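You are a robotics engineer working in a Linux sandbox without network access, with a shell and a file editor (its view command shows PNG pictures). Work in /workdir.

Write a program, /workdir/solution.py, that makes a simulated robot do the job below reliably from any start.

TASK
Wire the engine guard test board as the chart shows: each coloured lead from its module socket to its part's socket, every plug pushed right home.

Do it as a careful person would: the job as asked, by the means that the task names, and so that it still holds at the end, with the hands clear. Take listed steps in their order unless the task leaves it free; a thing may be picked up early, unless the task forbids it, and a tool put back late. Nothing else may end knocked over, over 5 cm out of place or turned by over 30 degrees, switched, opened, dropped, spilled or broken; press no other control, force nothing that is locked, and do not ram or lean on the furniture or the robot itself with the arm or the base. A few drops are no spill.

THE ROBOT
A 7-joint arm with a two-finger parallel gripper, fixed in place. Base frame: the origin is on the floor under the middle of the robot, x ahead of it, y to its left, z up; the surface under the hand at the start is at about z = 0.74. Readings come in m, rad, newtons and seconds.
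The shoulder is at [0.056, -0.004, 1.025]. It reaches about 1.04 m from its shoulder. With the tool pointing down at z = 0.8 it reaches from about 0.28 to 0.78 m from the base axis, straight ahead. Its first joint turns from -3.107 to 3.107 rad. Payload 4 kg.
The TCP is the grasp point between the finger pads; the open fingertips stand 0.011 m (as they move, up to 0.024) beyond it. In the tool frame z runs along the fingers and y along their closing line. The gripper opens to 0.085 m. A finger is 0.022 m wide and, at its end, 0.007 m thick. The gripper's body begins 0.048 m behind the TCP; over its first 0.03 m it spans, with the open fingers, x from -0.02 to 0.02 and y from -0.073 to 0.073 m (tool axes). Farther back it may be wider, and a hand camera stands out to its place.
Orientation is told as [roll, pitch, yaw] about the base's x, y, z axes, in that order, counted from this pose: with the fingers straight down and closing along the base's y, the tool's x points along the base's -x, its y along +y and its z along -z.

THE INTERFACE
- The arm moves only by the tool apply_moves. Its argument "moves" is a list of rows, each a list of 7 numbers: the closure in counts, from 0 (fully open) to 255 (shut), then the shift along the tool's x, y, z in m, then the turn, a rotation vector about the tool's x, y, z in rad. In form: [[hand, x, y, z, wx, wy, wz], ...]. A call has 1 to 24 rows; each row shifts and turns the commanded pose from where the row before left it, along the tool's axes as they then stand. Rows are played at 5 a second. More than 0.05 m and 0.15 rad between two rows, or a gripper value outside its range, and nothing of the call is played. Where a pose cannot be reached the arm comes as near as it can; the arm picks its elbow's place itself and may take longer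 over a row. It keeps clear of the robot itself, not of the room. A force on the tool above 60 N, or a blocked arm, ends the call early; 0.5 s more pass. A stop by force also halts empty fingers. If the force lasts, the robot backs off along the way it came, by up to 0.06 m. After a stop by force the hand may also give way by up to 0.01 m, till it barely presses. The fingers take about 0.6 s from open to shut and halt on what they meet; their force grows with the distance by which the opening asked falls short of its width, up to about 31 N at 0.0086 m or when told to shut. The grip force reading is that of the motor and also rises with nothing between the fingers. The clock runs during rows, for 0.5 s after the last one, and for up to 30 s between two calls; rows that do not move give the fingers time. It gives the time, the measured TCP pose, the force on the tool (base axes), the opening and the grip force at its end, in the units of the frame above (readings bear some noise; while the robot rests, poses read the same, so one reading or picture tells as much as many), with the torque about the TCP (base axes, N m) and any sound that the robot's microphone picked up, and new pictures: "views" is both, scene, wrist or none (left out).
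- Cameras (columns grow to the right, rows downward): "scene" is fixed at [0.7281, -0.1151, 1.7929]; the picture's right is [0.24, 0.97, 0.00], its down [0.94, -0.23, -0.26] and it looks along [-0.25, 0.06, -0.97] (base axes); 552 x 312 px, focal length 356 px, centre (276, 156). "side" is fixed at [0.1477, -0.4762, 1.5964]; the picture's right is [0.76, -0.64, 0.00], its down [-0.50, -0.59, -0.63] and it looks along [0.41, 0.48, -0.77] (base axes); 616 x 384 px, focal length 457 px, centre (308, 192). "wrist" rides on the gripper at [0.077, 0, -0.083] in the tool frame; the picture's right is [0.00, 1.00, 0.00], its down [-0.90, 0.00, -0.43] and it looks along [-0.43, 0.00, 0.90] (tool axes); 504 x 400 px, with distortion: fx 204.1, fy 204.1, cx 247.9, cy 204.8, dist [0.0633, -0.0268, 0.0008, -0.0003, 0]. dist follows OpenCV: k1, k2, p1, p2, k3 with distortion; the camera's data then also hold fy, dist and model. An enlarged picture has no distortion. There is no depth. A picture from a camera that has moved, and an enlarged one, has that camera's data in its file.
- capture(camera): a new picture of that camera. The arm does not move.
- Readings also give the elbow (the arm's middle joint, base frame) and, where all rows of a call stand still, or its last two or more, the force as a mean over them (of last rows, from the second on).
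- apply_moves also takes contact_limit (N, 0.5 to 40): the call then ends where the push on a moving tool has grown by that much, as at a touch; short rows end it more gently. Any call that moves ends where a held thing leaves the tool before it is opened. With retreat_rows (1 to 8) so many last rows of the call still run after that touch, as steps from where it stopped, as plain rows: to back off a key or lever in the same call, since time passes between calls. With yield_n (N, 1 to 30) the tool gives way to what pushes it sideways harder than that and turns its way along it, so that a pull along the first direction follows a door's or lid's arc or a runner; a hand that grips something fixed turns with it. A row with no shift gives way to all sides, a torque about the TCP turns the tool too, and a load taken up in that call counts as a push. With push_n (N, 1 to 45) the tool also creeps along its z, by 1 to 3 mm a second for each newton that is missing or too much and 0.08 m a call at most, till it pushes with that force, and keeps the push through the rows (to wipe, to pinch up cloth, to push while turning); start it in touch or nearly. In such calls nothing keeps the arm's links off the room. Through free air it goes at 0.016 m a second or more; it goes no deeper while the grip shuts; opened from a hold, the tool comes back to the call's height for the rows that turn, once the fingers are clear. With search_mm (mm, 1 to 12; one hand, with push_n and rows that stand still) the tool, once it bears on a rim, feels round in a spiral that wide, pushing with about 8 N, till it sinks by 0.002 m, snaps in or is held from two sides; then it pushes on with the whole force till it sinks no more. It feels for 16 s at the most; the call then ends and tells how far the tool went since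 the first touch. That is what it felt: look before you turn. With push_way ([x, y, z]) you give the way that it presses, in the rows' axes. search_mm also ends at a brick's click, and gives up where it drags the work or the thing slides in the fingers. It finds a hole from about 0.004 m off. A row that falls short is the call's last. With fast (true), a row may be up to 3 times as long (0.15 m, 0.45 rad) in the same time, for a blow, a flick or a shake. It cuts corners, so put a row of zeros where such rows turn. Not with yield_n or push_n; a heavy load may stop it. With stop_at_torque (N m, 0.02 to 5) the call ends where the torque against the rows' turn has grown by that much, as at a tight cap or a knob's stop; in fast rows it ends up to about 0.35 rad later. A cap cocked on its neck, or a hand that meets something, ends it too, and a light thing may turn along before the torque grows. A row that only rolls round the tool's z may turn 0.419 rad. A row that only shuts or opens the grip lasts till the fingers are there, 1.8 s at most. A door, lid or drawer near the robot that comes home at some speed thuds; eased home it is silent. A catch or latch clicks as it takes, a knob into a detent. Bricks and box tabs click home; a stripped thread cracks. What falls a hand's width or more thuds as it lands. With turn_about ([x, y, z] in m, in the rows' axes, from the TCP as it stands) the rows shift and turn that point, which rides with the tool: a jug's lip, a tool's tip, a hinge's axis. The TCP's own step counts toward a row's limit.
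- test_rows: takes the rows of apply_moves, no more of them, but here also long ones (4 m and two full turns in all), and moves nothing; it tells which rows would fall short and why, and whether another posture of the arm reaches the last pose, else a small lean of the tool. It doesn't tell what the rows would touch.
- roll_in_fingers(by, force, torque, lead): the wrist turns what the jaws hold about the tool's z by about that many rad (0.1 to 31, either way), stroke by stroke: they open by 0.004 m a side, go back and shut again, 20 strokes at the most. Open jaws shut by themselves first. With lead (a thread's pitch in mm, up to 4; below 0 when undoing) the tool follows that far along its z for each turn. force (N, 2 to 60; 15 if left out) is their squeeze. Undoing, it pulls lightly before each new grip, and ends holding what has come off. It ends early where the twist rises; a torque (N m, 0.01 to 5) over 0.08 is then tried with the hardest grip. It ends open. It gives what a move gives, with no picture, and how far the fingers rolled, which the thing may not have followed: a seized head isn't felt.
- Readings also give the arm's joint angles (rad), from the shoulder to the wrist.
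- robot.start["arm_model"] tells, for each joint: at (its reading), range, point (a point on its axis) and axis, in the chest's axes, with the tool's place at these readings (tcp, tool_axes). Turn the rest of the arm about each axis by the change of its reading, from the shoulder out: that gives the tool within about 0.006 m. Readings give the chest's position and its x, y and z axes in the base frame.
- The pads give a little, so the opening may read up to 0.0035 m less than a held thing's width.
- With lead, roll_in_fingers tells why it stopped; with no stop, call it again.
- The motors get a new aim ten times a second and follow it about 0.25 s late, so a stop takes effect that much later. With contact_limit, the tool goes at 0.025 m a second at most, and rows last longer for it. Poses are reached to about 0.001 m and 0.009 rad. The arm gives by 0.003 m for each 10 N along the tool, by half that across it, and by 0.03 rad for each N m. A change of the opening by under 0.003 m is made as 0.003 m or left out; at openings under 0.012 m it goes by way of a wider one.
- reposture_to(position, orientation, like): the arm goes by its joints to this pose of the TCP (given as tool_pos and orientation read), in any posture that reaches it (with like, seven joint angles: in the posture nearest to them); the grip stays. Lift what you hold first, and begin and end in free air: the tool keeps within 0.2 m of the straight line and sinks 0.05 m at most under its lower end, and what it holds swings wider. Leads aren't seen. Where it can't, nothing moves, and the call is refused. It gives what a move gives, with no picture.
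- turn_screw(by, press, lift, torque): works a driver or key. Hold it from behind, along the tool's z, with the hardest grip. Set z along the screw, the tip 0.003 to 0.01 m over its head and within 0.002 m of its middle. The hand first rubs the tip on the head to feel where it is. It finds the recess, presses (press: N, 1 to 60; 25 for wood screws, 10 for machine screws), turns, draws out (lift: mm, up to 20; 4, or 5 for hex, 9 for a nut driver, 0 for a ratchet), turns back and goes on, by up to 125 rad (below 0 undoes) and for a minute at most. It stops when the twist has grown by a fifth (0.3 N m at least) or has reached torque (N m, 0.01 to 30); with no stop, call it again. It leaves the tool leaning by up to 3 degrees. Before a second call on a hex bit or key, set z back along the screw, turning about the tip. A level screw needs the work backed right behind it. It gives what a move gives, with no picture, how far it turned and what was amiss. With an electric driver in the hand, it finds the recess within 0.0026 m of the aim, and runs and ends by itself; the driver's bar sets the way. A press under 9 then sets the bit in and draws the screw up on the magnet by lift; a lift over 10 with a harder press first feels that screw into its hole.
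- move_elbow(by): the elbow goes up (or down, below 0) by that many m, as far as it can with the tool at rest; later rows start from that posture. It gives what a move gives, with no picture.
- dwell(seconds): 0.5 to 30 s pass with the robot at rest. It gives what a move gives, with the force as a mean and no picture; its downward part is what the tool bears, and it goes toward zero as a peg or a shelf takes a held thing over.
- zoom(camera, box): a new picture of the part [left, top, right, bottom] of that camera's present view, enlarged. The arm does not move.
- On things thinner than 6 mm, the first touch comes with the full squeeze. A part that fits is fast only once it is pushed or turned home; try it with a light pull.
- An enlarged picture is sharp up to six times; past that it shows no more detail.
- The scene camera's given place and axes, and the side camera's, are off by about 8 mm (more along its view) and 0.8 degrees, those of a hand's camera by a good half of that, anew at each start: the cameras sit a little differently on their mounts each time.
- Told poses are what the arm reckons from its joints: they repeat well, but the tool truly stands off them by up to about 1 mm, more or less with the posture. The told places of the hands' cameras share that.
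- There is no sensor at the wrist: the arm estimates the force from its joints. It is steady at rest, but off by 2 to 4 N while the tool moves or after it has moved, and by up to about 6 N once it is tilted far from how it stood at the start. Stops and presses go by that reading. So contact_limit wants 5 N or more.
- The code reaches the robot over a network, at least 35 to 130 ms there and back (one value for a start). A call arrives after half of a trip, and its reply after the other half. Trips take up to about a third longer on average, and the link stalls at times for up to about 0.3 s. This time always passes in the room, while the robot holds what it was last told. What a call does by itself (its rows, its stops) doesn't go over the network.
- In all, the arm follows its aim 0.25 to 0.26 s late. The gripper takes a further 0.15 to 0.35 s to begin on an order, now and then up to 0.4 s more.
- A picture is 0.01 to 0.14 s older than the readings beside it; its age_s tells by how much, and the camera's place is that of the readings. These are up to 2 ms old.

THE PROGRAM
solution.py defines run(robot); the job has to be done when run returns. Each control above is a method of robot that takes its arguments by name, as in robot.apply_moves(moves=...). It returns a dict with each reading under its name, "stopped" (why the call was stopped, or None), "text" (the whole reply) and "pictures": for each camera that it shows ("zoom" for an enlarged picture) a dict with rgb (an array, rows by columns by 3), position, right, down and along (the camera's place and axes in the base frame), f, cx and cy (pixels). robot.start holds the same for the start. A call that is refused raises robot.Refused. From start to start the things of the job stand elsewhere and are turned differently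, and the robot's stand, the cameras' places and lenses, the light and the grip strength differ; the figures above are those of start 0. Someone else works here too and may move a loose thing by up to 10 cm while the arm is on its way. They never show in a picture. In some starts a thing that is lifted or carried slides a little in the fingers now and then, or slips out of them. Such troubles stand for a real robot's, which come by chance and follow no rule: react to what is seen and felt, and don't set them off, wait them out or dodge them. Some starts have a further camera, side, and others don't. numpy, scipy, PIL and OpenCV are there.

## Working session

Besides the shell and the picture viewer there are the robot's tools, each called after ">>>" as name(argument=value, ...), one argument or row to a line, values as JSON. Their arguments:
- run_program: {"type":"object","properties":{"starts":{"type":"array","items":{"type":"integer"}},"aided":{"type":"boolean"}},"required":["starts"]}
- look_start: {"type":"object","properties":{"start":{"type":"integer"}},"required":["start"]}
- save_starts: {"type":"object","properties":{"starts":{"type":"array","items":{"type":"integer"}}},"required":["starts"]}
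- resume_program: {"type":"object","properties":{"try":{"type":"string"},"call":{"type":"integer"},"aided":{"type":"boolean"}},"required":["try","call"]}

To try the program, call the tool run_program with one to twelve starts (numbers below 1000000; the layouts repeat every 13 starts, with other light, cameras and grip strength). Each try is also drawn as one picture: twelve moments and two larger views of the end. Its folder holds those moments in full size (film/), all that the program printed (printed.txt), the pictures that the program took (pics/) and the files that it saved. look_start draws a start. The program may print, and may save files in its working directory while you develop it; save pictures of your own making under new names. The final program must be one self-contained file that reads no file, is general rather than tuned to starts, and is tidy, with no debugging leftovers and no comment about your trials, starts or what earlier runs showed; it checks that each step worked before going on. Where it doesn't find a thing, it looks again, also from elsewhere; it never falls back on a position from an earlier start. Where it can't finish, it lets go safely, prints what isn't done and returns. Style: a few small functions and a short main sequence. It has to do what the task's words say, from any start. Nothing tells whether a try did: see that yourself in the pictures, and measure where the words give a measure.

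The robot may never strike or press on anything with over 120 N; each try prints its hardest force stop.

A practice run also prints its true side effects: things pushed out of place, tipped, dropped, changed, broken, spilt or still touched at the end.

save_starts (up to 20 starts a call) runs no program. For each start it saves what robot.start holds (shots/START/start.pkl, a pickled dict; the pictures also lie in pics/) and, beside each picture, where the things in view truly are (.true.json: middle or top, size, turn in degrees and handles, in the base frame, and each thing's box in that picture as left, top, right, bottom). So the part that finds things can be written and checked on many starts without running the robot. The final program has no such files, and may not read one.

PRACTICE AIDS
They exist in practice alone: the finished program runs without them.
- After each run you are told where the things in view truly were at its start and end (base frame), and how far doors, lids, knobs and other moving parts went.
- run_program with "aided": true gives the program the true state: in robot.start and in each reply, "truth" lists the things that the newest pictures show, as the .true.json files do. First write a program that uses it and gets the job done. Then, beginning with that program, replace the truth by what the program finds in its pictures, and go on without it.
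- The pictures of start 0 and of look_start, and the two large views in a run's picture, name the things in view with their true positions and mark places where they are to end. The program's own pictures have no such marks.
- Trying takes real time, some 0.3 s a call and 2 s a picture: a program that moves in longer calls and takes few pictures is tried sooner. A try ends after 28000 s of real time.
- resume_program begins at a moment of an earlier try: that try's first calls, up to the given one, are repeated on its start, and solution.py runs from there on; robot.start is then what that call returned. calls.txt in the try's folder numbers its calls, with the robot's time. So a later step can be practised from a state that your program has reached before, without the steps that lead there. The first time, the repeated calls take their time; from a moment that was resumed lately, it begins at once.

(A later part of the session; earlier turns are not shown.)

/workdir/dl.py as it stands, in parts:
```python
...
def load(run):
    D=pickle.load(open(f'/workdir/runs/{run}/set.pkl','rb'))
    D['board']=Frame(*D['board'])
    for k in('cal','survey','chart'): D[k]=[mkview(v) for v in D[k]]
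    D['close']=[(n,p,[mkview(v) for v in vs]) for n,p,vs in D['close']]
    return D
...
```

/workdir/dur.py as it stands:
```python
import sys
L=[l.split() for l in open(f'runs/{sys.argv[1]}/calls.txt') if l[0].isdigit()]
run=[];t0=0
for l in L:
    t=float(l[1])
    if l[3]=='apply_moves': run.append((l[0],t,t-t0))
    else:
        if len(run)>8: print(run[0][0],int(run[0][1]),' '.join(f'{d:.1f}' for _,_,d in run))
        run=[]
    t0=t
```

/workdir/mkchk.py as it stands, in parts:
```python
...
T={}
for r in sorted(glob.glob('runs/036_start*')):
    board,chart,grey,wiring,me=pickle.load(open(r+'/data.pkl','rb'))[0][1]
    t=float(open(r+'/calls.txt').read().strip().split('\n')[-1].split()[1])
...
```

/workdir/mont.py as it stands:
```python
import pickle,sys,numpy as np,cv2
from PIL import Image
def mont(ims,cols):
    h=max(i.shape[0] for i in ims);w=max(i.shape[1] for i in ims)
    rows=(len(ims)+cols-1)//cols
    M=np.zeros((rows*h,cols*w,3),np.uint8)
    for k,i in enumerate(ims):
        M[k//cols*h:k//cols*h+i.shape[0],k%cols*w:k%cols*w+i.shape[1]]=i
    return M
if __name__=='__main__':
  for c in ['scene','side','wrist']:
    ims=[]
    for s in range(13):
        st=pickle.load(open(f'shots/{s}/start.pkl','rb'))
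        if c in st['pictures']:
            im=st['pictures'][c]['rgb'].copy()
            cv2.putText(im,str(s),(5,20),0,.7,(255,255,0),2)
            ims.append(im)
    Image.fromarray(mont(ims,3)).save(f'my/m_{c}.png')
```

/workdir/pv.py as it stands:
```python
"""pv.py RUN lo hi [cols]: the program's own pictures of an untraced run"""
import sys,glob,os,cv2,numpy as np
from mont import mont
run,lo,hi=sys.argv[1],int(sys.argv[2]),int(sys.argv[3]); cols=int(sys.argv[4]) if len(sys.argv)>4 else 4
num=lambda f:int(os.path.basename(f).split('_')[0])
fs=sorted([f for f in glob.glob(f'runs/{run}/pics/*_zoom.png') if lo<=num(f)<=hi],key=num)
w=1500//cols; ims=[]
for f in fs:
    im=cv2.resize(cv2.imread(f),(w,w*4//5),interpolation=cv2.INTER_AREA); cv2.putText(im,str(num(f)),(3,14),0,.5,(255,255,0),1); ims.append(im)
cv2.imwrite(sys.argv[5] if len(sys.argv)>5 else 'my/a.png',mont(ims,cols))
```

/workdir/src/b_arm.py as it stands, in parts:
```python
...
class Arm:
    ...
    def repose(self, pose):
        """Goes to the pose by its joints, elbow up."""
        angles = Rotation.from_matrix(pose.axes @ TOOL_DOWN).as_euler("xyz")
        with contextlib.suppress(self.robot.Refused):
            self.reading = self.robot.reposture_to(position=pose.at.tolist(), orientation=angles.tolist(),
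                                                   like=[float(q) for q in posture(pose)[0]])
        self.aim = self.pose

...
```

View /workdir/my/a.png

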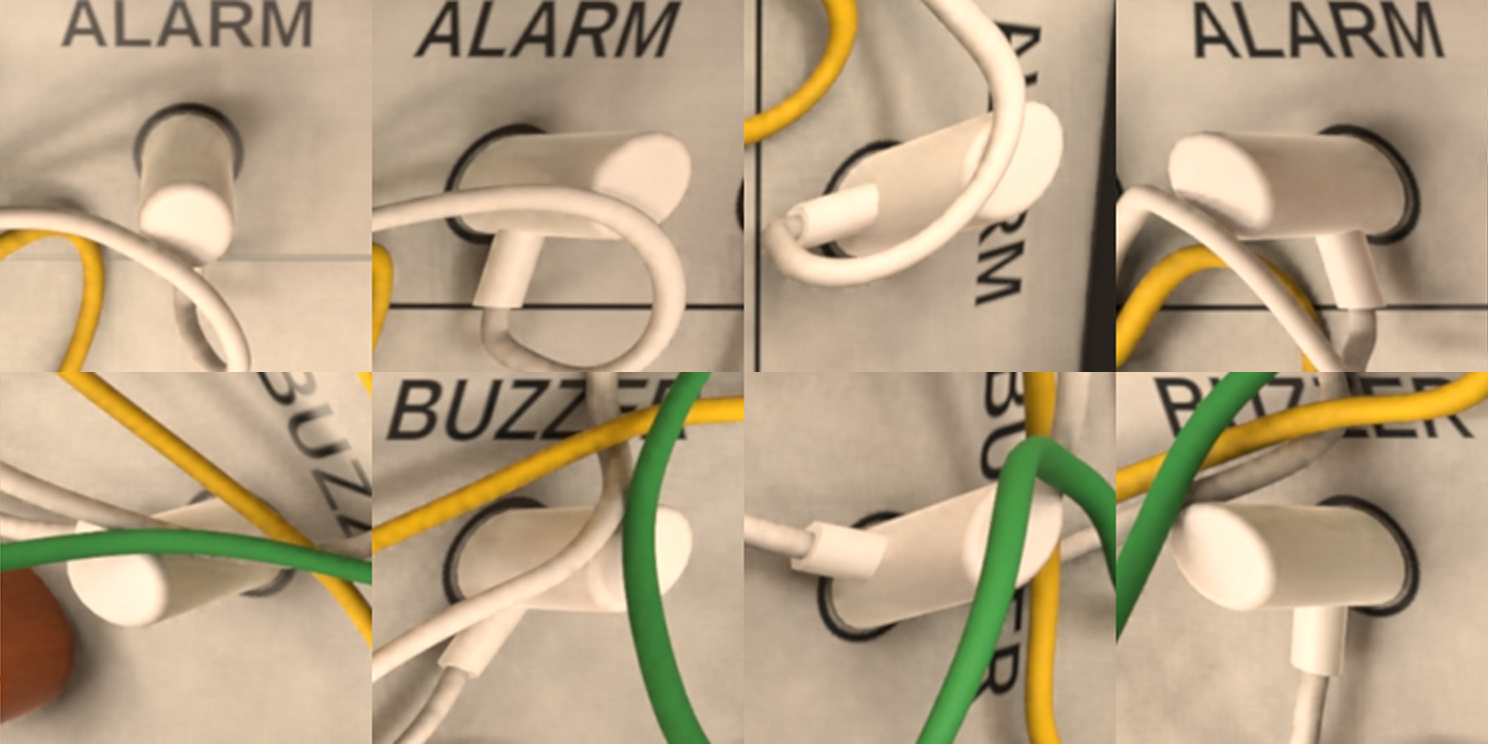

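```bash
cd /workdir && export OMP_NUM_THREADS=1; python - <<'E'
import glob,os,json,pickle,numpy as np,cv2
S=np.array([[x,(2.5-i)*p,0.014] for x,p in ((0.015,0.046),(-0.06,0.056)) for i in range(6)])
rows=[]
for r in sorted(glob.glob('runs/036_start*')):
    L=[l.split() for l in open(r+'/calls.txt') if l[0].isdigit()]
    at,ax=pickle.load(open(r+'/data.pkl','rb'))[0][1][0]
    looks=[]
    for l in L:
        if l[3]=='zoom' and int(l[0])>60:
            f=glob.glob(f'{r}/pics/{int(l[0]):03d}_zoom.png')
            if not f: continue
            j=json.load(open(f[0][:-3]+'json')); R=np.array([j['right'],j['down'],j['along']])
            q=(at+S@ax.T-j['position'])@R.T; uv=np.array([j['cx'],j['cy']])+j['f']*q[:,:2]/q[:,2:]
            im=cv2.imread(f[0]); d=np.linalg.norm(uv-[im.shape[1]/2,im.shape[0]/2],axis=1); s=d.argmin()
            if d[s]<14 and q[s,2]>0 and im.shape[1]/j['f']*q[s,2]<0.16: looks.append((int(l[0]),s,f[0],uv[s],j['f']/q[s,2]))
    print(r[-3:],len(L),[(n,int(s)) for n,s,*_ in looks])
    for n,s,f,(u,v),sc in looks:
        k=186/(sc*0.055); t=cv2.warpAffine(cv2.imread(f),np.array([[k,0,93-k*u],[0,k,93-k*v]]),(186,186),flags=cv2.INTER_CUBIC)
        cv2.putText(t,f'{r[-3:]}:{s} @{n}',(3,14),0,.5,(0,255,255),1); rows.append(t)
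while len(rows)%8: rows.append(0*rows[0])
cv2.imwrite('my/a.png',np.vstack([np.hstack(rows[i:i+8]) for i in range(0,len(rows),8)]))
E
for s in $(seq 108 119); do echo "== $s: $(python dur.py 036_start$s | wc -l) sequences"; python dur.py 036_start$s | tail -1 | cut -c1-330; done
```

```text
108 1358 [(909, 4)]
109 1591 []
110 1872 []
111 1737 []
112 1436 [(246, 8)]
113 1557 []
114 1295 []
115 1417 []
116 1373 []
117 1474 []
118 1430 []
119 1474 []
== 108: 19 sequences
1295 2282 2.4 1.9 2.0 2.5 2.4 1.3 0.9 2.0 2.6 2.3 1.3 1.0 1.9 2.6 2.3 1.4 0.9 2.0 2.5 2.4 1.3 1.0 1.9 2.6 2.3 1.4 0.9 2.0 2.5 2.4 2.3 1.0 1.9 2.6 2.3 1.4 0.9 2.0 2.5 2.4 1.3 1.0 1.9 2.6 2.3 1.4 0.9 2.0 2.5 2.4 1.3 1.0 1.9 2.6 2.3 1.5 1.0 1.9 2.6 2.3 1.6
== 109: 23 sequences
1528 2658 2.5 1.8 2.0 2.7 2.4 1.4 1.0 2.0 2.7 2.4 1.4 1.0 2.1 2.6 2.4 1.4 1.0 2.1 2.6 2.4 1.4 1.1 2.0 2.6 2.4 1.4 1.1 2.0 2.6 2.4 2.5 1.0 2.0 2.6 2.5 1.4 1.0 2.0 2.6 2.5 1.4 1.0 2.0 2.6 2.5 1.4 1.0 2.0 2.7 2.4 1.4 1.0 2.1 2.6 2.4 1.4 1.1 2.0 2.6 2.4 1.9
== 110: 31 sequences
1809 3199 2.2 1.9 2.0 2.6 2.4 1.4 1.0 2.0 2.6 2.4 1.3 1.1 2.0 2.5 2.4 1.4 1.0 2.0 2.6 2.4 1.4 1.0 2.1 2.6 2.3 1.4 1.0 2.0 2.6 2.4 2.4 1.0 2.0 2.6 2.4 1.4 1.0 2.0 2.5 2.5 1.3 1.0 2.0 2.6 2.4 1.4 1.0 2.0 2.6 2.4 1.4 1.0 2.0 2.5 2.4 1.4 1.0 2.0 2.6 2.4 1.8
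== 111: 27 sequences
1674 2941 2.2 1.8 1.9 2.6 2.3 1.4 1.0 2.0 2.7 2.4 1.3 1.0 2.0 2.6 2.4 1.3 1.0 1.9 2.6 2.4 1.4 0.9 2.0 2.5 2.4 1.4 0.9 2.0 2.6 2.3 2.4 1.0 2.0 2.5 2.4 1.3 1.0 2.0 2.6 2.3 2.2 1.7 1.9 2.6 2.4 1.3 1.0 2.0 2.5 2.4 1.4 1.0 1.9 2.6 2.4 1.3 1.0 1.9 2.6 2.4 1.7
== 112: 23 sequences
1373 2517 2.2 1.8 2.1 2.6 2.4 1.4 1.1 2.0 2.6 2.5 1.4 1.0 2.0 2.7 2.4 1.4 1.0 2.1 2.6 2.4 1.5 1.0 2.0 2.6 2.6 1.4 1.1 2.0 2.6 2.4 2.5 1.0 2.0 2.6 2.5 1.4 1.0 2.1 2.6 2.4 1.4 1.1 2.0 2.6 2.4 1.5 1.0 2.0 2.7 2.4 1.4 1.1 2.0 2.7 2.4 1.5 1.0 2.0 2.6 2.4 1.9
== 113: 26 sequences
1509 2664 2.2 1.8 2.1 2.6 2.4 1.4 1.0 2.0 2.6 2.4 1.4 1.0 2.1 2.6 2.4 2.4 1.0 2.0 2.6 2.5 1.4 1.0 2.0 2.6 2.4 1.4 1.0 2.0 2.6 2.4 1.4 1.0 2.0 2.6 2.5 1.4 1.0 2.0 2.6 2.4 1.4 1.0 2.0 2.6 2.4 1.8
== 114: 19 sequences
1232 2103 2.5 1.6 2.0 2.6 2.4 1.4 0.9 2.0 2.6 2.4 1.4 1.0 2.0 2.5 2.4 1.4 1.0 2.0 2.6 2.4 1.4 1.0 2.0 2.6 2.5 1.4 1.0 1.9 2.6 2.4 2.4 1.0 2.0 2.6 2.5 1.4 1.0 1.9 2.7 2.3 1.4 1.0 2.0 2.6 2.4 1.4 1.0 2.0 2.6 2.3 2.2 1.7 2.0 2.7 2.4 1.4 0.9 2.0 2.6 2.4 1.8
== 115: 22 sequences
1354 2371 2.3 1.8 2.0 2.6 2.4 1.3 1.0 2.0 2.6 2.4 1.4 1.0 2.1 2.6 2.4 1.4 1.0 2.0 2.5 2.4 1.4 1.0 2.0 2.6 2.4 1.3 1.0 2.0 2.6 2.4 2.4 1.0 1.9 2.6 2.4 1.4 1.0 2.0 2.6 2.4 1.4 0.9 2.0 2.6 2.4 1.4 1.0 1.9 2.6 2.4 1.4 1.0 2.0 2.6 2.4 1.4 0.9 2.2 2.5 2.4 1.8
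== 116: 21 sequences
1310 2314 2.2 1.8 2.0 2.6 2.3 1.5 1.0 2.0 2.6 2.4 1.4 1.0 2.0 2.6 2.4 1.4 1.0 2.0 2.6 2.4 1.4 1.0 2.0 2.5 2.5 1.4 1.0 2.0 2.6 2.4 2.4 1.0 2.1 2.6 2.4 1.5 1.0 2.0 2.6 2.4 1.4 1.0 2.0 2.7 2.4 1.4 1.0 2.0 2.6 2.4 1.4 1.0 2.0 2.6 2.4 1.4 1.0 2.2 2.6 2.4 1.8
== 117: 22 sequences
1411 2476 2.3 1.9 2.0 2.5 2.4 1.3 1.0 2.0 2.5 2.4 1.4 0.9 2.0 2.5 2.4 1.3 1.0 1.9 2.6 2.3 1.5 1.0 1.9 2.6 2.4 1.3 1.0 1.9 2.6 2.3 2.4 1.0 2.0 2.5 2.4 1.3 1.0 1.9 2.6 2.3 1.4 0.9 2.0 2.6 2.3 1.4 0.9 2.0 2.5 2.4 1.3 1.0 2.0 2.5 2.3 1.4 1.0 1.9 2.6 2.3 1.8
== 118: 20 sequences
1327 2263 2.3 1.8 1.9 2.6 2.3 1.3 1.0 1.9 2.6 2.3 1.4 0.9 2.0 2.5 2.4 1.3 1.0 1.9 2.6 2.3 1.4 0.9 2.0 2.5 2.4 1.3 0.9 2.0 2.5 2.4 2.3 1.0 1.9 2.6 2.3 1.4 0.9 2.0 2.5 2.3 1.4 0.9 2.1 2.5 2.4 1.3 1.0 1.9 2.6 2.3 1.4 0.9 2.0 2.5 2.3 1.8
== 119: 25 sequences
1461 2473 2.1 1.8 2.0 2.5 2.4 1.3 1.0 2.0 2.5 2.4 1.7
```

View /workdir/my/a.png

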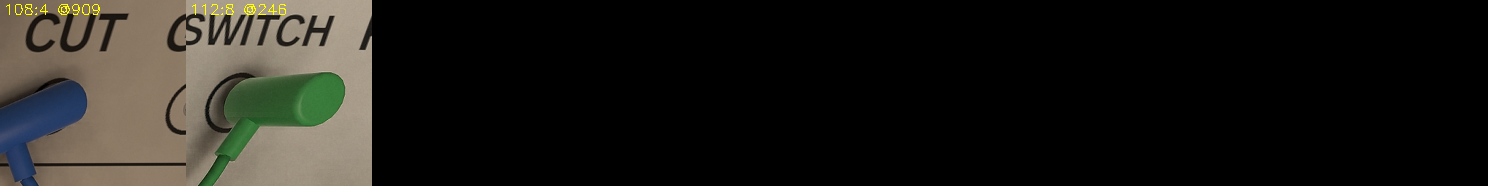

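```bash
cd /workdir && export OMP_NUM_THREADS=1; for s in 108 112 118 119 111; do echo == $s; python dur.py 036_start$s | cut -c1-250; done; sed -n '1385,1430p' runs/036_start118/calls.txt | awk '{printf "%s:%s ",$1,$4}'; python pv.py 036_start108 885 925 5 my/b.png; python pv.py 036_start110 1495 1760 6 my/a.png
```

```text
== 108
83 142 2.8 1.5 2.2 2.1 1.4 1.9 2.0 9.1 2.2 2.3 1.3 2.0 1.7
136 234 5.1 1.4 2.3 2.4 1.3 1.9 2.0 4.4 9.5 4.4 2.3 3.3 2.0 1.9 1.2 1.1 1.2 1.1 1.2 1.3 1.6 1.1 1.2 1.1 1.2 1.7 1.4 1.9 1.0 1.5 2.0 2.5 2.4 0.9 1.0 1.9 2.8 1.1 1.2 1.1 1.6 2.5 2.4 1.7
231 408 2.4 1.5 2.4 2.1 1.4 2.1 2.0 9.3 2.2 2.3 1.5 2.0 1.7
284 502 4.0 1.7 2.4 2.3 1.4 2.0 1.9 3.2 9.5 4.7 2.4 3.3 2.0 1.9 1.2 1.1 1.2 1.1 1.2 1.3 1.6 1.1 1.2 1.1 1.7 1.4 2.0 0.9 1.3 2.0 2.5 2.4 0.9 1.0 1.9 2.8 1.1 1.2 1.1 1.6 2.5 2.4 1.7
363 652 3.9 2.0 2.3 2.4 1.3 2.0 1.9 6.2 2.1 2.4 1.3 2.0 1.7
412 737 5.3 1.6 1.9 2.2 2.3 1.4 1.9 2.0 5.4 0.9 9.6 5.1 2.2 3.3 1.9 2.0 1.1 1.2 1.1 1.2 1.1 1.4 1.5 1.2 1.2 1.2 1.1 1.2 1.9 1.2 1.9 1.0 1.3 2.0 2.5 2.4 0.9 0.9 2.0 2.7 1.2 1.1 1.2 1.5 2.6 2.3 1.8
495 880 5.3 1.6 1.5 2.2 2.1 1.4 2.1 2.0 5.3 0.8 9.5 5.0 2.1 3.4 1.9 2.0 1.1 1.2 1.1 1.2 1.1 1.4 1.5 1.2 1.1 1.2 1.1 1.8 1.3 2.0 0.9 1.6 1.9 2.6 2.3 0.9 1.0 2.0 2.8 1.1 1.2 1.1 1.6 2.5 2.4 1.7
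589 1027 4.0 1.9 2.4 2.3 1.4 1.9 2.0 1.9 9.6 4.7 2.2 2.9 2.4 2.2 1.9 1.8
641 1128 5.0 1.9 2.4 2.1 1.6 1.9 2.0 4.7 9.6 4.7 2.4 3.3 2.0 1.9 1.2 1.2 1.2 1.9 1.1 1.2 1.2 1.1 1.2 1.3 1.5 1.2 1.1 1.2 1.1 1.2 1.7 1.4 1.9 2.2 1.3 2.0 2.5 2.4 0.9 0.9 2.0 2.7 1.2 1.1 1.2 1.1 1.2 1.5 2.6 2.3 1.8
728 1273 5.3 1.6 2.3 2.4 1.3 2.0 1.9 4.8 9.5 4.6 2.1 3.4 1.9 2.0 1.1 1.2 1.9 1.2 1.1 1.9 1.2 1.1 1.2 1.1 1.2 1.3 1.6 1.1 1.2 1.1 1.2 1.7 1.4 2.0 1.0 1.6 1.9 2.6 2.3 1.0 0.9 2.0 2.7 1.2 1.1 1.2 1.1 1.2 1.5 2.6 2.3 1.7
805 1408 4.7 1.9 2.2 2.1 1.4 2.1 2.0 13.7 1.9 2.1 2.0 1.9 1.1 1.2 1.1 1.2 1.1 1.2 0.9 1.6 0.9 1.4 1.9 2.2 1.3 2.0 2.5 2.4 0.9 1.0 1.9 2.7 1.6 2.5 2.4 1.7
862 1508 4.5 1.6 2.3 2.4 1.5 2.2 1.9 3.6 2.1 2.0 1.9 1.1 1.2 1.1 1.2 1.1 1.4 1.5 1.2 1.1 1.2 1.1 1.8 1.3 2.0 2.3 1.4 1.9 2.6 2.3 1.0 0.9 2.0 2.7 1.2 1.1 1.1 1.2 1.6 2.5 2.3 1.8
930 1625 5.4 1.9 2.2 2.3 1.4 1.9 2.0 14.3 1.9 2.2 1.9 2.0 1.1 1.1 1.2 1.2 1.1 1.4 1.5 1.1 1.2 1.1 1.2 1.1 1.8 1.3 2.0 2.1 1.6 1.9 2.6 2.3 1.0 0.9 2.0 2.7 1.2 1.1 1.2 1.1 1.6 2.5 2.4 1.7
999 1746 4.7 1.6 2.3 2.4 1.5 2.0 1.9 13.2 2.5 2.1 2.0 2.0 1.1 1.2 1.1 1.2 1.1 1.0 1.5 1.2 1.1 1.4 1.3 2.0 2.5 1.4 1.9 2.6 2.3 1.0 0.9 2.0 2.7 1.2 1.1 1.2 1.1 1.2 1.5 2.6 2.3 1.8
1066 1865 5.3 1.0 1.9 2.2 2.1 1.6 1.9 2.0 12.3 3.9 2.1 2.0 1.9 1.2 1.1 1.2 1.1 1.2 1.3 1.6 1.1 1.2 1.3 1.4 1.9 2.4 1.3 2.0 2.5 2.4 0.9 1.0 1.9 2.8 1.1 1.2 1.1 1.2 1.5 2.6 2.3 1.6
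1133 1990 3.8 1.9 2.2 2.1 1.4 1.9 2.0 3.5 2.2 2.3 1.4 1.9 1.8
1171 2059 5.3 1.2 1.8 2.3 2.3 1.4 1.9 2.0 9.3 4.9 2.1 2.0 1.9 1.2 1.1 1.2 1.9 1.2 1.1 1.2 1.1 1.2 1.1 1.2 1.1 1.2 1.7 1.6 1.1 1.2 1.1 1.2 1.1 1.8 1.3 2.0 2.1 1.6 1.9 2.6 2.3 1.0 0.9 2.0 2.7 1.2 1.1 1.2 1.1 1.6 2.5 2.4 1.7
1249 2192 4.7 1.5 2.4 2.3 1.4 1.9 2.0 14.6 1.3 2.1 2.0 1.9 1.2 1.1 1.2 1.1 1.0 1.5 1.2 1.1 1.2 1.1 1.2 1.7 1.4 1.9 2.2 1.3 2.0 2.5 2.3 1.0 0.9 2.0 2.8 1.1 1.1 1.4 1.1 1.6 2.5 2.4 1.7
1295 2282 2.4 1.9 2.0 2.5 2.4 1.3 0.9 2.0 2.6 2.3 1.3 1.0 1.9 2.6 2.3 1.4 0.9 2.0 2.5 2.4 1.3 1.0 1.9 2.6 2.3 1.4 0.9 2.0 2.5 2.4 2.3 1.0 1.9 2.6 2.3 1.4 0.9 2.0 2.5 2.4 1.3 1.0 1.9 2.6 2.3 1.4 0.9 2.0 2.5 2.4 1.3 1.0 1.9 2.6 2.3 1.5 1.0 1.9 2.6 2.3 
== 112
79 138 5.4 1.2 2.1 2.2 2.2 1.6 2.2 2.1 5.0 9.6 4.2 2.5 3.4 2.0 2.0 1.3 1.2 1.2 1.3 1.2 1.4 1.6 1.3 1.2 1.2 1.2 1.3 1.2 1.2 2.1 1.2 2.0 1.1 1.4 2.0 2.6 2.4 1.1 1.0 2.0 2.9 1.2 1.2 1.2 1.7 2.6 2.4 1.8
166 292 4.8 1.5 2.2 2.2 1.4 2.1 2.0 4.0 9.7 3.0 2.3 3.4 2.0 2.0 1.3 1.2 1.2 1.3 1.2 1.4 1.6 1.3 1.2 1.2 1.3 1.2 1.2 1.2 2.3 1.4 2.0 1.1 1.4 2.0 2.6 2.5 1.8
222 393 2.3 1.8 2.0 2.8 1.3 1.2 1.2 1.2 1.2 1.7 2.6 2.4 1.9
271 476 5.4 1.8 2.5 2.2 1.6 2.1 2.0 5.8 4.2 2.3 2.4 1.4 2.1 2.0
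325 574 5.5 0.8 1.6 2.5 2.2 1.4 2.0 2.1 4.8 9.6 5.0 2.3 3.4 2.0 2.1 1.2 1.2 1.2 1.3 1.2 1.4 1.6 1.3 1.2 1.4 1.4 2.1 1.0 1.6 2.1 2.6 2.4 1.2 1.0 2.0 2.9 1.2 1.2 1.2 1.3 1.6 2.6 2.4 1.9
405 730 5.5 1.6 2.2 2.4 1.5 2.0 2.0 12.5 2.2 2.5 1.2 2.0 1.9
457 831 4.0 1.7 2.4 2.4 1.4 2.0 2.1 3.2 9.6 4.5 2.4 3.4 2.0 2.1 1.2 1.2 1.2 1.3 1.2 1.4 1.6 1.3 1.2 1.2 1.9 1.2 2.0 1.0 1.5 2.0 2.6 2.4 1.1 1.0 2.0 2.9 1.2 1.2 1.2 1.2 1.7 2.6 2.4 1.8
537 961 2.8 1.6 2.2 2.4 1.5 2.0 2.0 2.5 9.6 4.8 2.2 3.7 2.4 1.4 2.0 1.7
590 1060 5.5 3.6 1.6 2.2 2.3 1.4 2.0 2.0 5.5 2.4 9.6 4.5 2.2 3.2 2.0 2.1 1.2 1.2 1.3 1.2 1.2 1.4 1.7 1.2 1.2 1.3 1.2 1.2 1.9 1.4 2.0 2.2 1.5 2.0 2.6 2.5 1.0 1.0 2.0 2.8 1.3 1.2 1.2 1.7 2.6 2.4 1.9
673 1200 2.8 1.6 2.3 2.2 1.4 2.0 2.1 2.6 9.6 5.1 2.2 3.7 2.5 1.4 2.0 1.8
726 1306 5.4 1.1 1.6 2.4 2.2 1.5 2.2 2.0 5.2 9.7 5.8 2.4 3.4 2.1 2.0 1.2 1.2 1.3 1.2 1.2 1.1 1.6 1.2 1.2 1.5 1.4 2.0 2.4 1.5 2.0 2.6 2.4 1.0 1.1 2.0 2.8 1.3 1.2 1.2 1.6 2.6 2.5 1.8
795 1445 5.6 1.6 1.9 2.2 2.4 1.4 2.1 2.0 7.0 6.5 2.2 2.1 2.0 1.2 1.2 1.3 1.2 1.2 1.4 1.7 1.2 1.2 1.2 1.2 1.3 1.2 2.0 1.5 2.0 2.2 1.4 2.1 2.6 2.4 1.0 1.1 2.0 2.8 1.2 1.3 1.2 1.2 1.7 2.6 2.4 1.8
867 1576 5.5 1.0 1.8 2.4 2.3 1.4 2.0 2.0 11.0 3.9 2.2 2.1 2.0 1.2 1.2 1.3 1.2 1.2 1.4 1.7 1.2 1.2 1.2 1.5 1.4 2.0 2.2 1.4 2.1 2.6 2.4 1.1 1.0 2.0 2.8 1.3 1.2 1.2 1.2 1.7 2.6 2.4 1.8
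936 1706 3.6 1.6 2.5 2.2 1.4 2.2 2.1 4.9 2.2 2.4 1.4 2.1 1.8
973 1774 5.5 1.6 1.8 2.2 2.2 1.5 2.0 2.0 9.2 5.0 2.2 2.1 2.0 1.2 1.2 1.3 1.2 1.2 1.4 1.7 1.2 1.2 1.4 1.7 2.0 2.2 1.5 2.0 2.6 2.4 1.1 1.0 2.0 2.8 1.3 1.2 1.2 1.2 1.7 2.6 2.4 1.9
1040 1902 3.4 1.6 2.5 2.4 1.4 2.1 2.0 4.2 2.2 2.4 1.4 2.1 1.8
1077 1965 3.4 1.8 2.4 2.3 1.6 2.0 2.1 4.0 2.2 2.4 1.5 2.0 1.8
1114 2027 4.8 1.7 2.2 2.4 1.6 2.3 2.0 14.6 2.3 2.0 2.0 1.3 1.2 1.2 1.2 1.4 1.4 1.6 1.2 1.3 1.2 1.4 1.4 2.1 2.2 1.6 2.1 2.7 2.4 1.0 1.0 2.1 2.8 1.2 1.3 1.2 1.2 1.6 2.7 2.4 1.8
1180 2160 5.5 1.8 1.6 2.4 2.3 1.4 2.2 2.1 3.8 2.2 2.5 1.4 2.0 1.8
1219 2229 4.6 1.9 2.2 2.2 1.4 2.0 2.1 14.3 0.8 2.3 2.0 2.0 1.2 1.2 1.3 1.2 1.2 1.3 1.4 1.6 1.2 1.3 1.2 1.2 1.3 1.2 2.0 1.5 2.0 2.2 1.4 2.1 2.6 2.4 1.1 1.0 2.0 2.9 1.2 1.2 1.2 1.3 1.6 2.6 2.4 1.9
1290 2358 5.4 1.4 1.7 2.4 2.4 1.7 2.2 2.0 3.5 2.2 2.4 1.5 2.0 1.6
1330 2428 4.7 1.6 2.2 2.5 1.4 2.0 2.0 15.0 2.2 2.0 2.1 1.2 1.2 1.2 1.3 1.2 1.4 1.7 1.2 1.2 1.4 1.4 2.1 2.2 1.4 2.0 2.7 2.4 1.0 1.0 2.1 2.8 1.2 1.3 1.2 1.2 1.7 2.6 2.4 1.8
1373 2517 2.2 1.8 2.1 2.6 2.4 1.4 1.1 2.0 2.6 2.5 1.4 1.0 2.0 2.7 2.4 1.4 1.0 2.1 2.6 2.4 1.5 1.0 2.0 2.6 2.6 1.4 1.1 2.0 2.6 2.4 2.5 1.0 2.0 2.6 2.5 1.4 1.0 2.1 2.6 2.4 1.4 1.1 2.0 2.6 2.4 1.5 1.0 2.0 2.7 2.4 1.4 1.1 2.0 2.7 2.4 1.5 1.0 2.0 2.6 2.4 
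== 118
80 134 3.1 1.6 2.2 2.1 1.6 2.1 1.9 2.4 9.5 2.5 2.3 3.4 2.3 1.4 1.9 1.7
135 229 4.2 1.6 2.1 2.3 1.4 2.1 2.0 4.0 9.5 5.4 1.3 2.2 3.1 2.0 1.9 1.1 1.2 1.1 2.0 1.1 1.2 1.1 1.2 1.1 1.4 1.5 1.1 1.2 1.1 1.8 1.3 2.0 2.6 1.4 1.9 2.6 2.3 1.0 0.9 1.9 2.8 1.1 1.2 1.1 1.6 2.5 2.4 1.7
223 388 5.2 1.5 2.4 2.3 1.3 2.2 2.0 4.3 9.5 4.2 2.3 3.4 1.9 2.0 1.1 1.2 1.1 1.2 1.1 1.4 1.5 1.1 1.2 1.1 1.4 1.3 2.0 0.9 1.4 1.9 2.5 2.4 1.1 1.0 1.9 2.7 1.2 1.1 1.2 1.5 2.6 2.3 1.8
341 553 1.7 1.6 2.3 2.4 1.5 2.0 1.9 2.8 9.5 5.0 2.1 2.9 2.4 1.3 2.1 1.7
393 653 4.4 1.5 2.4 2.5 1.4 1.9 2.0 3.7 9.6 4.5 2.4 3.3 2.0 1.9 1.2 1.1 1.1 1.2 1.1 1.4 1.5 1.2 1.2 1.1 1.2 1.7 1.4 1.9 2.2 1.3 2.0 2.5 2.4 0.9 0.9 2.0 2.8 1.1 1.1 1.2 1.5 2.6 2.3 1.8
473 793 4.6 1.5 2.4 2.3 1.4 2.1 1.9 3.8 9.5 3.6 2.3 3.4 1.9 2.0 1.1 1.3 1.2 1.1 1.2 1.3 1.6 1.1 1.1 1.2 1.1 1.8 1.4 1.9 0.9 1.4 1.9 2.6 2.3 1.0 0.9 2.0 2.7 1.2 1.1 1.1 1.6 2.5 2.4 1.7
553 932 4.1 1.8 2.1 2.1 1.4 2.1 2.0 7.4 4.9 2.2 2.3 1.8 1.9 1.7
607 1021 2.9 1.6 2.3 2.2 1.5 2.0 1.9 2.9 9.6 4.8 2.1 3.4 1.9 2.0 1.1 1.2 1.1 1.2 1.1 1.3 1.6 1.1 1.2 1.1 1.2 1.1 1.1 2.0 1.3 2.0 0.9 1.4 1.9 2.6 2.3 1.0 0.9 2.0 2.7 1.2 1.1 1.2 1.1 1.6 2.5 2.3 1.8
690 1154 2.8 1.5 2.2 2.1 1.5 2.0 1.9 2.2 9.5 5.4 2.1 3.3 2.0 2.0 1.1 1.1 1.2 1.9 1.2 1.1 1.2 1.1 0.9 1.6 1.2 1.1 1.1 1.2 1.3 1.1 1.9 1.4 1.9 1.0 1.5 2.0 2.5 2.4 0.9 0.9 2.0 2.7 1.2 1.1 1.2 1.5 2.6 2.3 1.7
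765 1286 3.1 1.8 2.3 2.2 1.3 2.0 1.9 3.6 2.1 2.3 1.4 1.9 1.6
803 1346 2.6 1.5 2.3 2.4 1.3 2.2 1.9 4.2 2.1 2.4 1.3 2.0 2.0
843 1415 5.4 1.3 1.8 2.3 2.4 1.4 1.9 2.0 5.3 2.2 2.3 1.3 2.0 1.7
884 1478 4.3 1.6 2.3 2.4 1.3 1.9 2.0 17.7 2.2 1.9 2.0 1.1 1.1 1.2 1.9 1.2 1.1 1.2 1.9 1.2 1.1 1.2 1.9 1.1 1.2 1.1 2.0 1.1 1.3 1.1 1.2 1.1 1.2 1.1 1.2 1.1 1.7 1.6 1.1 1.2 1.1 1.2 1.1 1.2 1.9 1.2 1.9 2.1 1.4 1.9 2.6 2.4 0.9 0.9 2.0 2.7 1.2 1.1 1.2 1.1 
973 1635 5.4 1.0 1.5 2.3 2.4 1.3 2.0 1.9 9.8 5.3 2.1 2.0 1.9 1.2 1.1 1.2 1.1 1.2 1.1 1.3 1.6 1.1 1.2 1.1 1.2 1.1 2.0 1.3 1.9 2.2 1.4 2.0 2.5 2.4 0.9 1.0 1.9 2.8 1.1 1.2 1.1 1.2 1.6 2.5 2.3 1.8
1044 1759 5.1 1.8 2.1 2.1 1.4 1.9 2.0 13.2 2.9 2.2 1.9 2.1 1.1 1.2 1.1 1.2 0.9 1.6 1.1 1.1 1.2 1.1 1.8 1.3 2.0 2.3 1.4 1.9 2.6 2.3 1.0 0.9 1.9 2.8 1.1 1.2 1.1 1.2 1.5 2.6 2.3 1.8
1111 1878 4.3 1.6 2.1 2.4 1.5 2.0 1.9 15.5 0.9 2.1 2.0 1.9 1.2 1.1 1.1 1.2 1.1 1.4 1.5 1.2 1.1 1.2 1.7 1.4 1.9 2.4 1.5 2.0 2.5 2.4 0.9 1.0 1.9 2.7 1.2 1.1 1.2 1.1 1.6 2.5 2.4 1.7
1178 1997 3.7 1.6 2.3 2.4 1.5 2.0 1.9 3.8 2.2 2.3 1.4 1.9 1.8
1215 2056 5.3 1.7 2.4 2.3 1.6 2.0 2.1 12.9 1.8 2.2 1.9 1.9 1.2 1.1 1.4 1.2 1.1 1.2 1.3 1.6 1.1 1.2 1.3 1.4 1.9 2.2 1.5 1.9 2.6 2.3 1.0 0.9 2.0 2.7 1.2 1.1 1.2 1.1 1.6 2.5 2.4 1.7
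1281 2175 5.3 1.5 1.6 2.1 2.2 1.3 2.0 1.9 9.0 4.2 2.2 1.9 2.0 1.1 1.2 1.1 1.2 1.1 1.1 1.4 1.5 1.2 1.1 1.4 1.3 2.0 2.3 1.4 1.9 2.6 2.5 0.9 1.0 1.9 2.8 1.1 1.1 1.2 1.1 1.6 2.5 2.4 1.7
1327 2263 2.3 1.8 1.9 2.6 2.3 1.3 1.0 1.9 2.6 2.3 1.4 0.9 2.0 2.5 2.4 1.3 1.0 1.9 2.6 2.3 1.4 0.9 2.0 2.5 2.4 1.3 0.9 2.0 2.5 2.4 2.3 1.0 1.9 2.6 2.3 1.4 0.9 2.0 2.5 2.3 1.4 0.9 2.1 2.5 2.4 1.3 1.0 1.9 2.6 2.3 1.4 0.9 2.0 2.5 2.3 1.8
== 119
79 131 2.4 1.5 2.4 2.1 1.4 2.1 2.1 2.2 9.5 3.4 2.2 3.3 2.0 2.0 1.1 1.2 1.2 1.1 1.2 1.0 1.5 1.2 1.2 1.3 1.4 1.9 1.0 1.6 1.9 2.6 2.4 0.9 1.0 2.0 2.7 1.2 1.1 1.2 1.1 1.6 2.6 2.3 1.8
158 261 2.5 1.6 2.3 2.2 1.5 2.0 2.0 2.4 9.6 4.7 2.2 3.4 2.3 1.2 1.9 2.0
210 357 5.2 1.5 2.4 2.4 1.5 2.2 2.0 4.9 9.6 5.4 1.5 2.4 3.2 1.9 2.0 1.1 1.2 1.2 1.1 1.2 1.3 1.6 1.2 1.1 1.2 1.3 1.2 2.0 2.3 1.4 1.9 2.6 2.4 0.9 1.0 2.0 2.7 1.2 1.1 1.2 1.2 1.5 2.6 2.3 1.8
292 510 2.7 1.6 2.2 2.4 1.6 2.1 2.0 9.2 2.2 2.4 1.3 2.1 2.0
344 594 2.9 2.0 2.4 2.1 1.4 2.0 2.0 2.9 9.6 2.2 2.3 3.4 1.9 2.0 1.2 1.1 1.2 1.2 1.1 1.4 1.6 1.1 1.2 1.1 1.8 1.1 2.0 1.0 1.5 2.0 2.6 2.4 0.9 1.0 2.0 2.7 1.4 1.2 1.2 1.5 2.6 2.3 1.8
423 723 2.6 1.5 2.4 2.3 1.6 2.0 1.9 1.8 9.5 4.8 2.2 3.3 2.0 1.9 1.2 1.2 1.1 1.2 1.2 1.3 1.6 1.1 1.2 1.2 1.1 1.2 1.2 1.1 1.2 2.3 1.4 2.0 0.9 1.4 1.9 2.6 2.4 0.9 1.0 1.9 2.8 1.1 1.2 1.3 1.2 1.5 2.6 2.4 1.7
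508 853 2.8 1.7 2.4 2.3 1.4 2.0 1.9 2.0 9.5 5.0 2.2 3.3 2.1 1.9 1.2 1.1 1.2 1.2 1.1 1.4 1.5 1.2 1.1 1.2 1.2 1.1 1.2 1.9 1.4 1.9 1.8 1.3 2.0 2.6 2.4 0.9 1.0 1.9 2.8 1.1 1.2 1.1 1.2 1.6 2.5 2.4 1.8
591 994 4.3 1.8 2.3 2.4 1.4 1.9 2.0 3.7 9.6 5.1 2.4 3.4 1.9 2.0 1.2 1.1 1.2 1.1 1.2 1.5 1.5 1.2 1.1 1.2 1.2 1.2 1.2 1.2 1.1 2.2 1.4 1.9 1.0 1.3 2.0 2.5 2.4 1.8
648 1092 2.2 1.7 2.0 2.8 1.1 1.2 1.2 1.1 1.6 2.6 2.3 1.6
684 1142 2.6 1.9 2.2 2.2 1.3 2.0 1.9 7.4 2.2 2.3 1.4 1.9 1.8
721 1203 4.1 1.4 2.1 2.2 1.3 2.0 2.0 15.1 2.1 2.0 2.0 1.1 1.2 1.1 1.2 1.1 1.4 1.6 1.1 1.2 1.1 1.2 1.2 1.2 1.9 1.4 2.0 2.1 1.6 1.9 2.6 2.3 1.0 1.0 1.9 2.8 1.1 1.2 1.2 1.1 1.6 2.5 2.4 1.5
790 1324 4.7 1.5 2.2 2.3 1.4 2.0 1.9 15.1 1.0 2.1 2.0 2.0 1.1 1.2 1.1 1.2 1.2 1.3 1.6 1.2 1.1 1.2 1.2 1.1 1.2 1.1 1.2 2.2 1.3 2.0 2.1 1.4 2.0 2.5 2.4 1.0 0.9 2.0 2.8 1.1 1.2 1.1 1.2 1.6 2.8 2.3 1.8
862 1448 2.7 1.8 2.1 2.4 1.5 2.0 2.0 2.8 2.2 2.3 1.6 2.0 1.7
900 1510 3.4 1.6 2.3 2.2 1.4 1.9 2.0 3.8 2.2 2.3 1.4 2.0 1.9
937 1569 3.5 1.6 2.3 2.3 1.4 2.1 1.9 4.2 2.1 2.4 1.4 2.0 1.7
976 1639 5.4 1.2 1.7 2.2 2.4 1.4 1.9 2.0 13.0 2.1 2.0 1.9 1.2 1.2 1.1 1.2 1.2 1.3 1.6 1.1 1.2 1.2 1.2 1.1 2.0 1.3 2.0 2.2 1.3 2.1 2.6 2.3 1.0 1.0 1.9 2.8 1.1 1.2 1.2 1.1 1.2 1.6 2.5 2.4 1.8
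1046 1760 5.0 1.6 2.3 2.2 1.4 1.9 2.0 14.4 2.0 2.2 2.0 1.9 1.2 1.1 1.2 1.2 1.1 2.1 1.6 1.1 1.2 1.2 1.1 1.2 1.1 1.2 1.2 1.1 2.4 2.1 2.0 2.3 1.4 2.0 2.5 2.4 0.9 1.0 2.0 2.7 1.2 1.1 1.2 1.2 1.1 1.6 2.6 2.3 1.8
1120 1892 3.2 1.7 2.2 2.4 1.3 2.0 1.9 5.2 2.2 2.3 1.2 2.0 1.7
1157 1949 3.2 1.5 2.4 2.2 1.4 1.9 2.0 7.0 2.1 2.4 1.4 1.9 1.8
1195 2019 5.4 0.8 1.5 2.4 2.2 1.5 2.2 1.9 9.9 4.4 2.2 1.9 2.1 1.1 1.2 1.2 1.1 1.2 1.2 1.4 1.5 1.2 1.1 1.2 1.8 1.3 2.0 2.2 1.3 2.0 2.6 2.3 1.0 0.9 2.0 2.8 1.1 1.2 1.1 1.2 1.1 1.6 2.6 2.3 1.6
1265 2143 2.4 1.5 2.2 2.1 1.4 1.9 2.0 3.2 2.1 2.4 1.6 1.9 1.6
1305 2203 2.3 1.8 2.2 2.1 1.4 2.0 1.9 3.3 2.1 2.4 1.3 2.0 1.7
1345 2266 4.4 1.5 2.4 2.2 1.3 2.0 1.9 14.1 2.1 2.0 2.0 1.1 1.2 1.1 1.2 1.2 1.4 1.5 1.2 1.2 1.1 1.2 1.7 1.6 2.0 2.1 1.4 2.0 2.6 2.4 0.9 1.0 1.9 2.8 1.2 1.1 1.2 1.2 1.1 1.6 2.6 2.3 1.8
1391 2356 2.4 1.7 2.0 2.6 2.3 1.4 0.9 2.0 2.6 2.3 1.4 1.0 1.9 2.6 2.3 1.4 1.0 1.9 2.6 2.4 1.4 1.0 1.9 2.6 2.3 1.4 0.9 2.0 2.6 2.4 2.3 1.0 1.9 2.6 2.4 1.3 1.0 2.0 2.5 2.4 1.3 1.0 1.9 2.6 2.5 1.4 0.9 2.0 2.6 2.3 1.8
1461 2473 2.1 1.8 2.0 2.5 2.4 1.3 1.0 2.0 2.5 2.4 1.7
== 111
79 124 3.7 1.6 2.4 2.3 1.6 2.0 2.0 2.7 9.6 4.3 2.2 3.4 2.0 2.0 1.1 1.2 1.2 1.1 1.2 1.4 1.5 1.2 1.2 1.1 1.2 1.1 2.0 1.4 2.0 0.9 1.4 2.0 2.5 2.4 1.0 0.9 2.0 2.8 1.1 1.2 1.1 1.2 1.2 1.1 2.0 2.6 2.4 1.7
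178 294 5.1 1.6 2.4 2.3 1.6 2.0 1.9 4.4 9.6 4.5 2.2 3.4 2.0 1.9 1.2 1.1 1.2 1.2 1.1 1.4 1.6 1.2 1.2 1.1 1.4 1.4 1.9 1.0 1.4 1.9 2.6 2.4 1.0 1.1 2.0 2.7 1.2 1.2 1.2 1.1 1.2 1.6 2.5 2.4 1.8
259 442 5.4 1.5 2.4 2.1 1.6 2.0 1.9 6.1 1.4 2.2 2.3 1.4 2.0 1.7
309 525 5.0 1.6 2.1 2.4 1.4 2.0 1.9 4.4 9.5 5.4 1.1 2.4 3.3 2.0 2.0 1.2 1.1 1.2 1.2 0.9 1.6 1.2 1.1 1.2 1.2 1.1 2.0 1.4 2.0 0.9 1.4 2.0 2.5 2.4 1.0 0.9 2.0 2.8 1.2 1.1 1.2 1.6 2.5 2.4 1.8
390 675 2.8 1.6 2.1 2.4 1.4 1.9 2.0 11.7 2.2 2.4 1.3 2.0 1.8
442 773 4.5 1.8 2.2 2.3 1.4 2.0 2.0 3.8 9.6 2.4 2.1 3.4 2.0 1.9 1.2 1.2 1.1 1.2 1.2 1.3 1.6 1.2 1.1 1.2 1.8 1.5 2.0 1.0 1.3 2.0 2.6 2.3 1.0 1.0 2.0 2.7 1.2 1.1 1.2 1.2 1.1 1.6 2.6 2.3 1.8
523 898 5.2 1.6 2.3 2.2 1.4 2.1 2.0 5.0 9.5 4.4 2.4 3.2 2.3 1.4 1.9 1.9
576 1000 4.4 1.5 2.4 2.4 1.3 2.0 2.0 3.7 9.6 3.7 2.2 3.1 2.4 1.3 2.0 1.6
631 1102 5.4 1.2 1.9 2.2 2.4 1.3 2.0 2.0 5.2 9.5 4.6 2.2 3.1 2.4 1.5 2.0 1.6
685 1207 3.6 2.0 2.3 2.3 1.4 2.0 1.9 3.0 9.6 4.9 2.2 3.4 2.4 1.4 1.9 2.0
741 1306 2.8 1.6 2.4 2.2 1.3 2.0 2.0 1.9 9.6 5.4 2.3 3.4 1.9 2.0 1.2 1.2 1.1 2.0 1.2 1.1 1.2 1.2 1.1 1.2 1.1 1.2 1.2 1.9 1.6 1.2 1.2 1.1 1.2 1.2 1.1 1.2 1.2 1.2 1.1 1.2 1.2 1.1 2.6 1.4 1.9 1.0 1.4 1.9 2.6 2.4 1.0 0.9 2.0 2.7 1.2 1.2 1.1 1.6 2.6 2.4 1
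840 1473 5.2 1.6 2.2 2.3 2.9 1.8 2.0 2.0 1.7
886 1548 5.1 2.0 2.4 2.3 1.6 2.2 1.9 5.0 9.6 2.7 2.2 3.4 1.9 2.0 1.2 1.1 1.2 1.1 1.2 1.4 1.5 1.2 1.2 1.1 1.4 1.2 1.9 2.2 1.6 1.9 2.6 2.4 0.9 1.0 2.0 2.7 1.2 1.2 1.5 2.6 2.3 1.8
952 1672 2.4 1.8 2.3 2.2 1.6 1.9 2.0 3.8 2.1 2.4 1.4 2.0 1.7
990 1736 3.3 1.8 2.2 2.3 1.6 2.0 1.9 10.2 2.1 2.4 1.4 1.9 1.6
1027 1802 4.0 1.5 2.2 2.4 1.6 1.9 2.0 14.3 2.1 2.0 2.0 1.1 1.2 1.2 1.9 1.2 1.2 1.1 1.2 1.0 1.5 1.2 1.2 1.1 1.4 1.4 1.9 2.2 1.3 2.0 2.6 2.4 0.9 1.0 2.0 2.7 1.2 1.2 1.1 1.2 1.6 2.5 2.4 1.8
1096 1926 3.7 1.6 2.4 2.2 1.5 2.0 1.9 7.3 2.1 2.4 1.5 2.0 1.9
1134 1994 5.2 1.6 2.4 2.3 1.6 2.0 1.9 11.7 1.8 2.1 2.0 2.0 1.1 1.2 1.2 1.1 1.3 1.4 1.5 1.2 1.2 1.2 1.1 1.2 1.7 1.6 2.0 2.1 1.6 2.0 2.6 2.3 1.0 0.9 2.0 2.8 1.2 1.1 1.2 1.2 1.1 1.2 2.0 2.5 2.4 1.7
1206 2127 4.8 1.8 2.4 2.3 1.6 2.0 1.9 3.4 2.2 2.3 1.4 2.0 1.7
1244 2192 5.4 0.9 1.6 2.2 2.3 1.4 2.0 2.0 9.8 4.5 2.1 2.0 2.0 1.1 1.2 1.2 1.1 1.2 1.4 1.6 1.2 1.2 1.2 1.2 1.1 1.8 1.3 2.0 2.2 1.8 1.9 2.6 2.4 0.9 1.0 2.0 2.7 1.2 1.2 1.1 1.2 1.2 1.1 2.0 2.6 2.3 1.8
1316 2324 4.2 1.6 2.1 2.4 1.4 1.9 2.0 13.4 0.8 2.1 2.0 2.1 1.1 1.2 1.1 1.2 1.2 1.4 1.5 1.3 1.2 1.1 1.2 1.2 1.2 1.9 1.4 2.0 2.7 1.4 1.9 2.6 2.4 1.0 0.9 2.0 2.9 1.2 1.2 1.1 1.2 1.2 1.1 1.2 2.0 2.6 2.3 1.8
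1389 2452 4.7 1.8 2.4 2.2 1.8 2.1 2.0 15.2 2.1 2.0 2.0 1.1 1.2 1.2 1.2 0.9 1.6 1.2 1.2 1.2 1.2 1.1 1.2 1.2 1.1 2.4 1.8 2.0 2.1 1.4 2.0 2.5 2.4 1.8
1442 2546 2.2 1.7 2.0 2.8 1.2 1.1 1.2 1.1 1.2 1.2 1.9 2.6 2.4 1.7
1497 2623 4.9 1.4 2.4 2.1 1.4 2.1 2.0 5.5 2.6 2.1 2.0 1.9 1.2 1.2 1.1 1.2 1.2 1.3 1.6 1.1 1.2 1.2 1.2 1.7 1.4 2.0 0.9 1.4 2.0 2.5 2.4 1.0 0.9 2.0 2.8 1.1 1.2 1.1 1.2 1.2 1.1 2.0 2.6 2.3 1.8
1545 2708 2.2 1.7 2.0 2.6 2.3 1.8 0.9 2.0 2.6 2.3 1.4 1.0 2.0 2.5 2.4 1.4 0.9 2.0 2.6 2.3 1.4 1.0 1.9 2.6 2.4 2.3 1.0 2.0 2.5 2.4 1.4 0.9 2.0 2.6 2.3 1.4 1.0 1.9 2.6 2.4 1.3 1.1 2.0 2.5 2.4 1.4 0.9 2.1 2.6 2.3 1.4 0.9 2.0 2.6 2.3 1.8
1626 2850 3.3 1.6 2.4 2.1 1.6 2.0 1.9 13.4 2.2 2.0 1.9 1.2 1.2 1.1 1.2 1.0 1.5 1.2 1.2 1.1 1.2 1.2 1.8 1.3 2.0 2.3 1.4 2.0 2.6 2.3 1.0 1.0 2.0 2.7 1.2 1.2 1.2 1.1 1.2 1.2 1.1 2.0 2.5 2.5 1.7
1674 2941 2.2 1.8 1.9 2.6 2.3 1.4 1.0 2.0 2.7 2.4 1.3 1.0 2.0 2.6 2.4 1.3 1.0 1.9 2.6 2.4 1.4 0.9 2.0 2.5 2.4 1.4 0.9 2.0 2.6 2.3 2.4 1.0 2.0 2.5 2.4 1.3 1.0 2.0 2.6 2.3 2.2 1.7 1.9 2.6 2.4 1.3 1.0 2.0 2.5 2.4 1.4 1.0 1.9 2.6 2.4 1.3 1.0 1.9 2.6 2.4 
1385:reposture_to 1386:test_rows 1387:apply_moves 1388:zoom 1389:test_rows 1390:apply_moves 1391:zoom 1392:test_rows 1393:apply_moves 1394:zoom 1395:test_rows 1396:apply_moves 1397:zoom 1398:apply_moves 1399:test_rows 1400:apply_moves 1401:reposture_to 1402:apply_moves 1403:apply_moves 1404:apply_moves 1405:apply_moves 1406:apply_moves 1407:apply_moves 1408:test_rows 1409:apply_moves 1410:reposture_to 1411:test_rows 1412:apply_moves 1413:zoom 1414:test_rows 1415:apply_moves 1416:zoom 1417:test_rows 1418:apply_moves 1419:zoom 1420:test_rows 1421:apply_moves 1422:zoom 1423:apply_moves 1424:test_rows 1425:apply_moves 1426:reposture_to 1427:apply_moves 1428:test_rows 1429:apply_moves 1430:reposture_to 
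```

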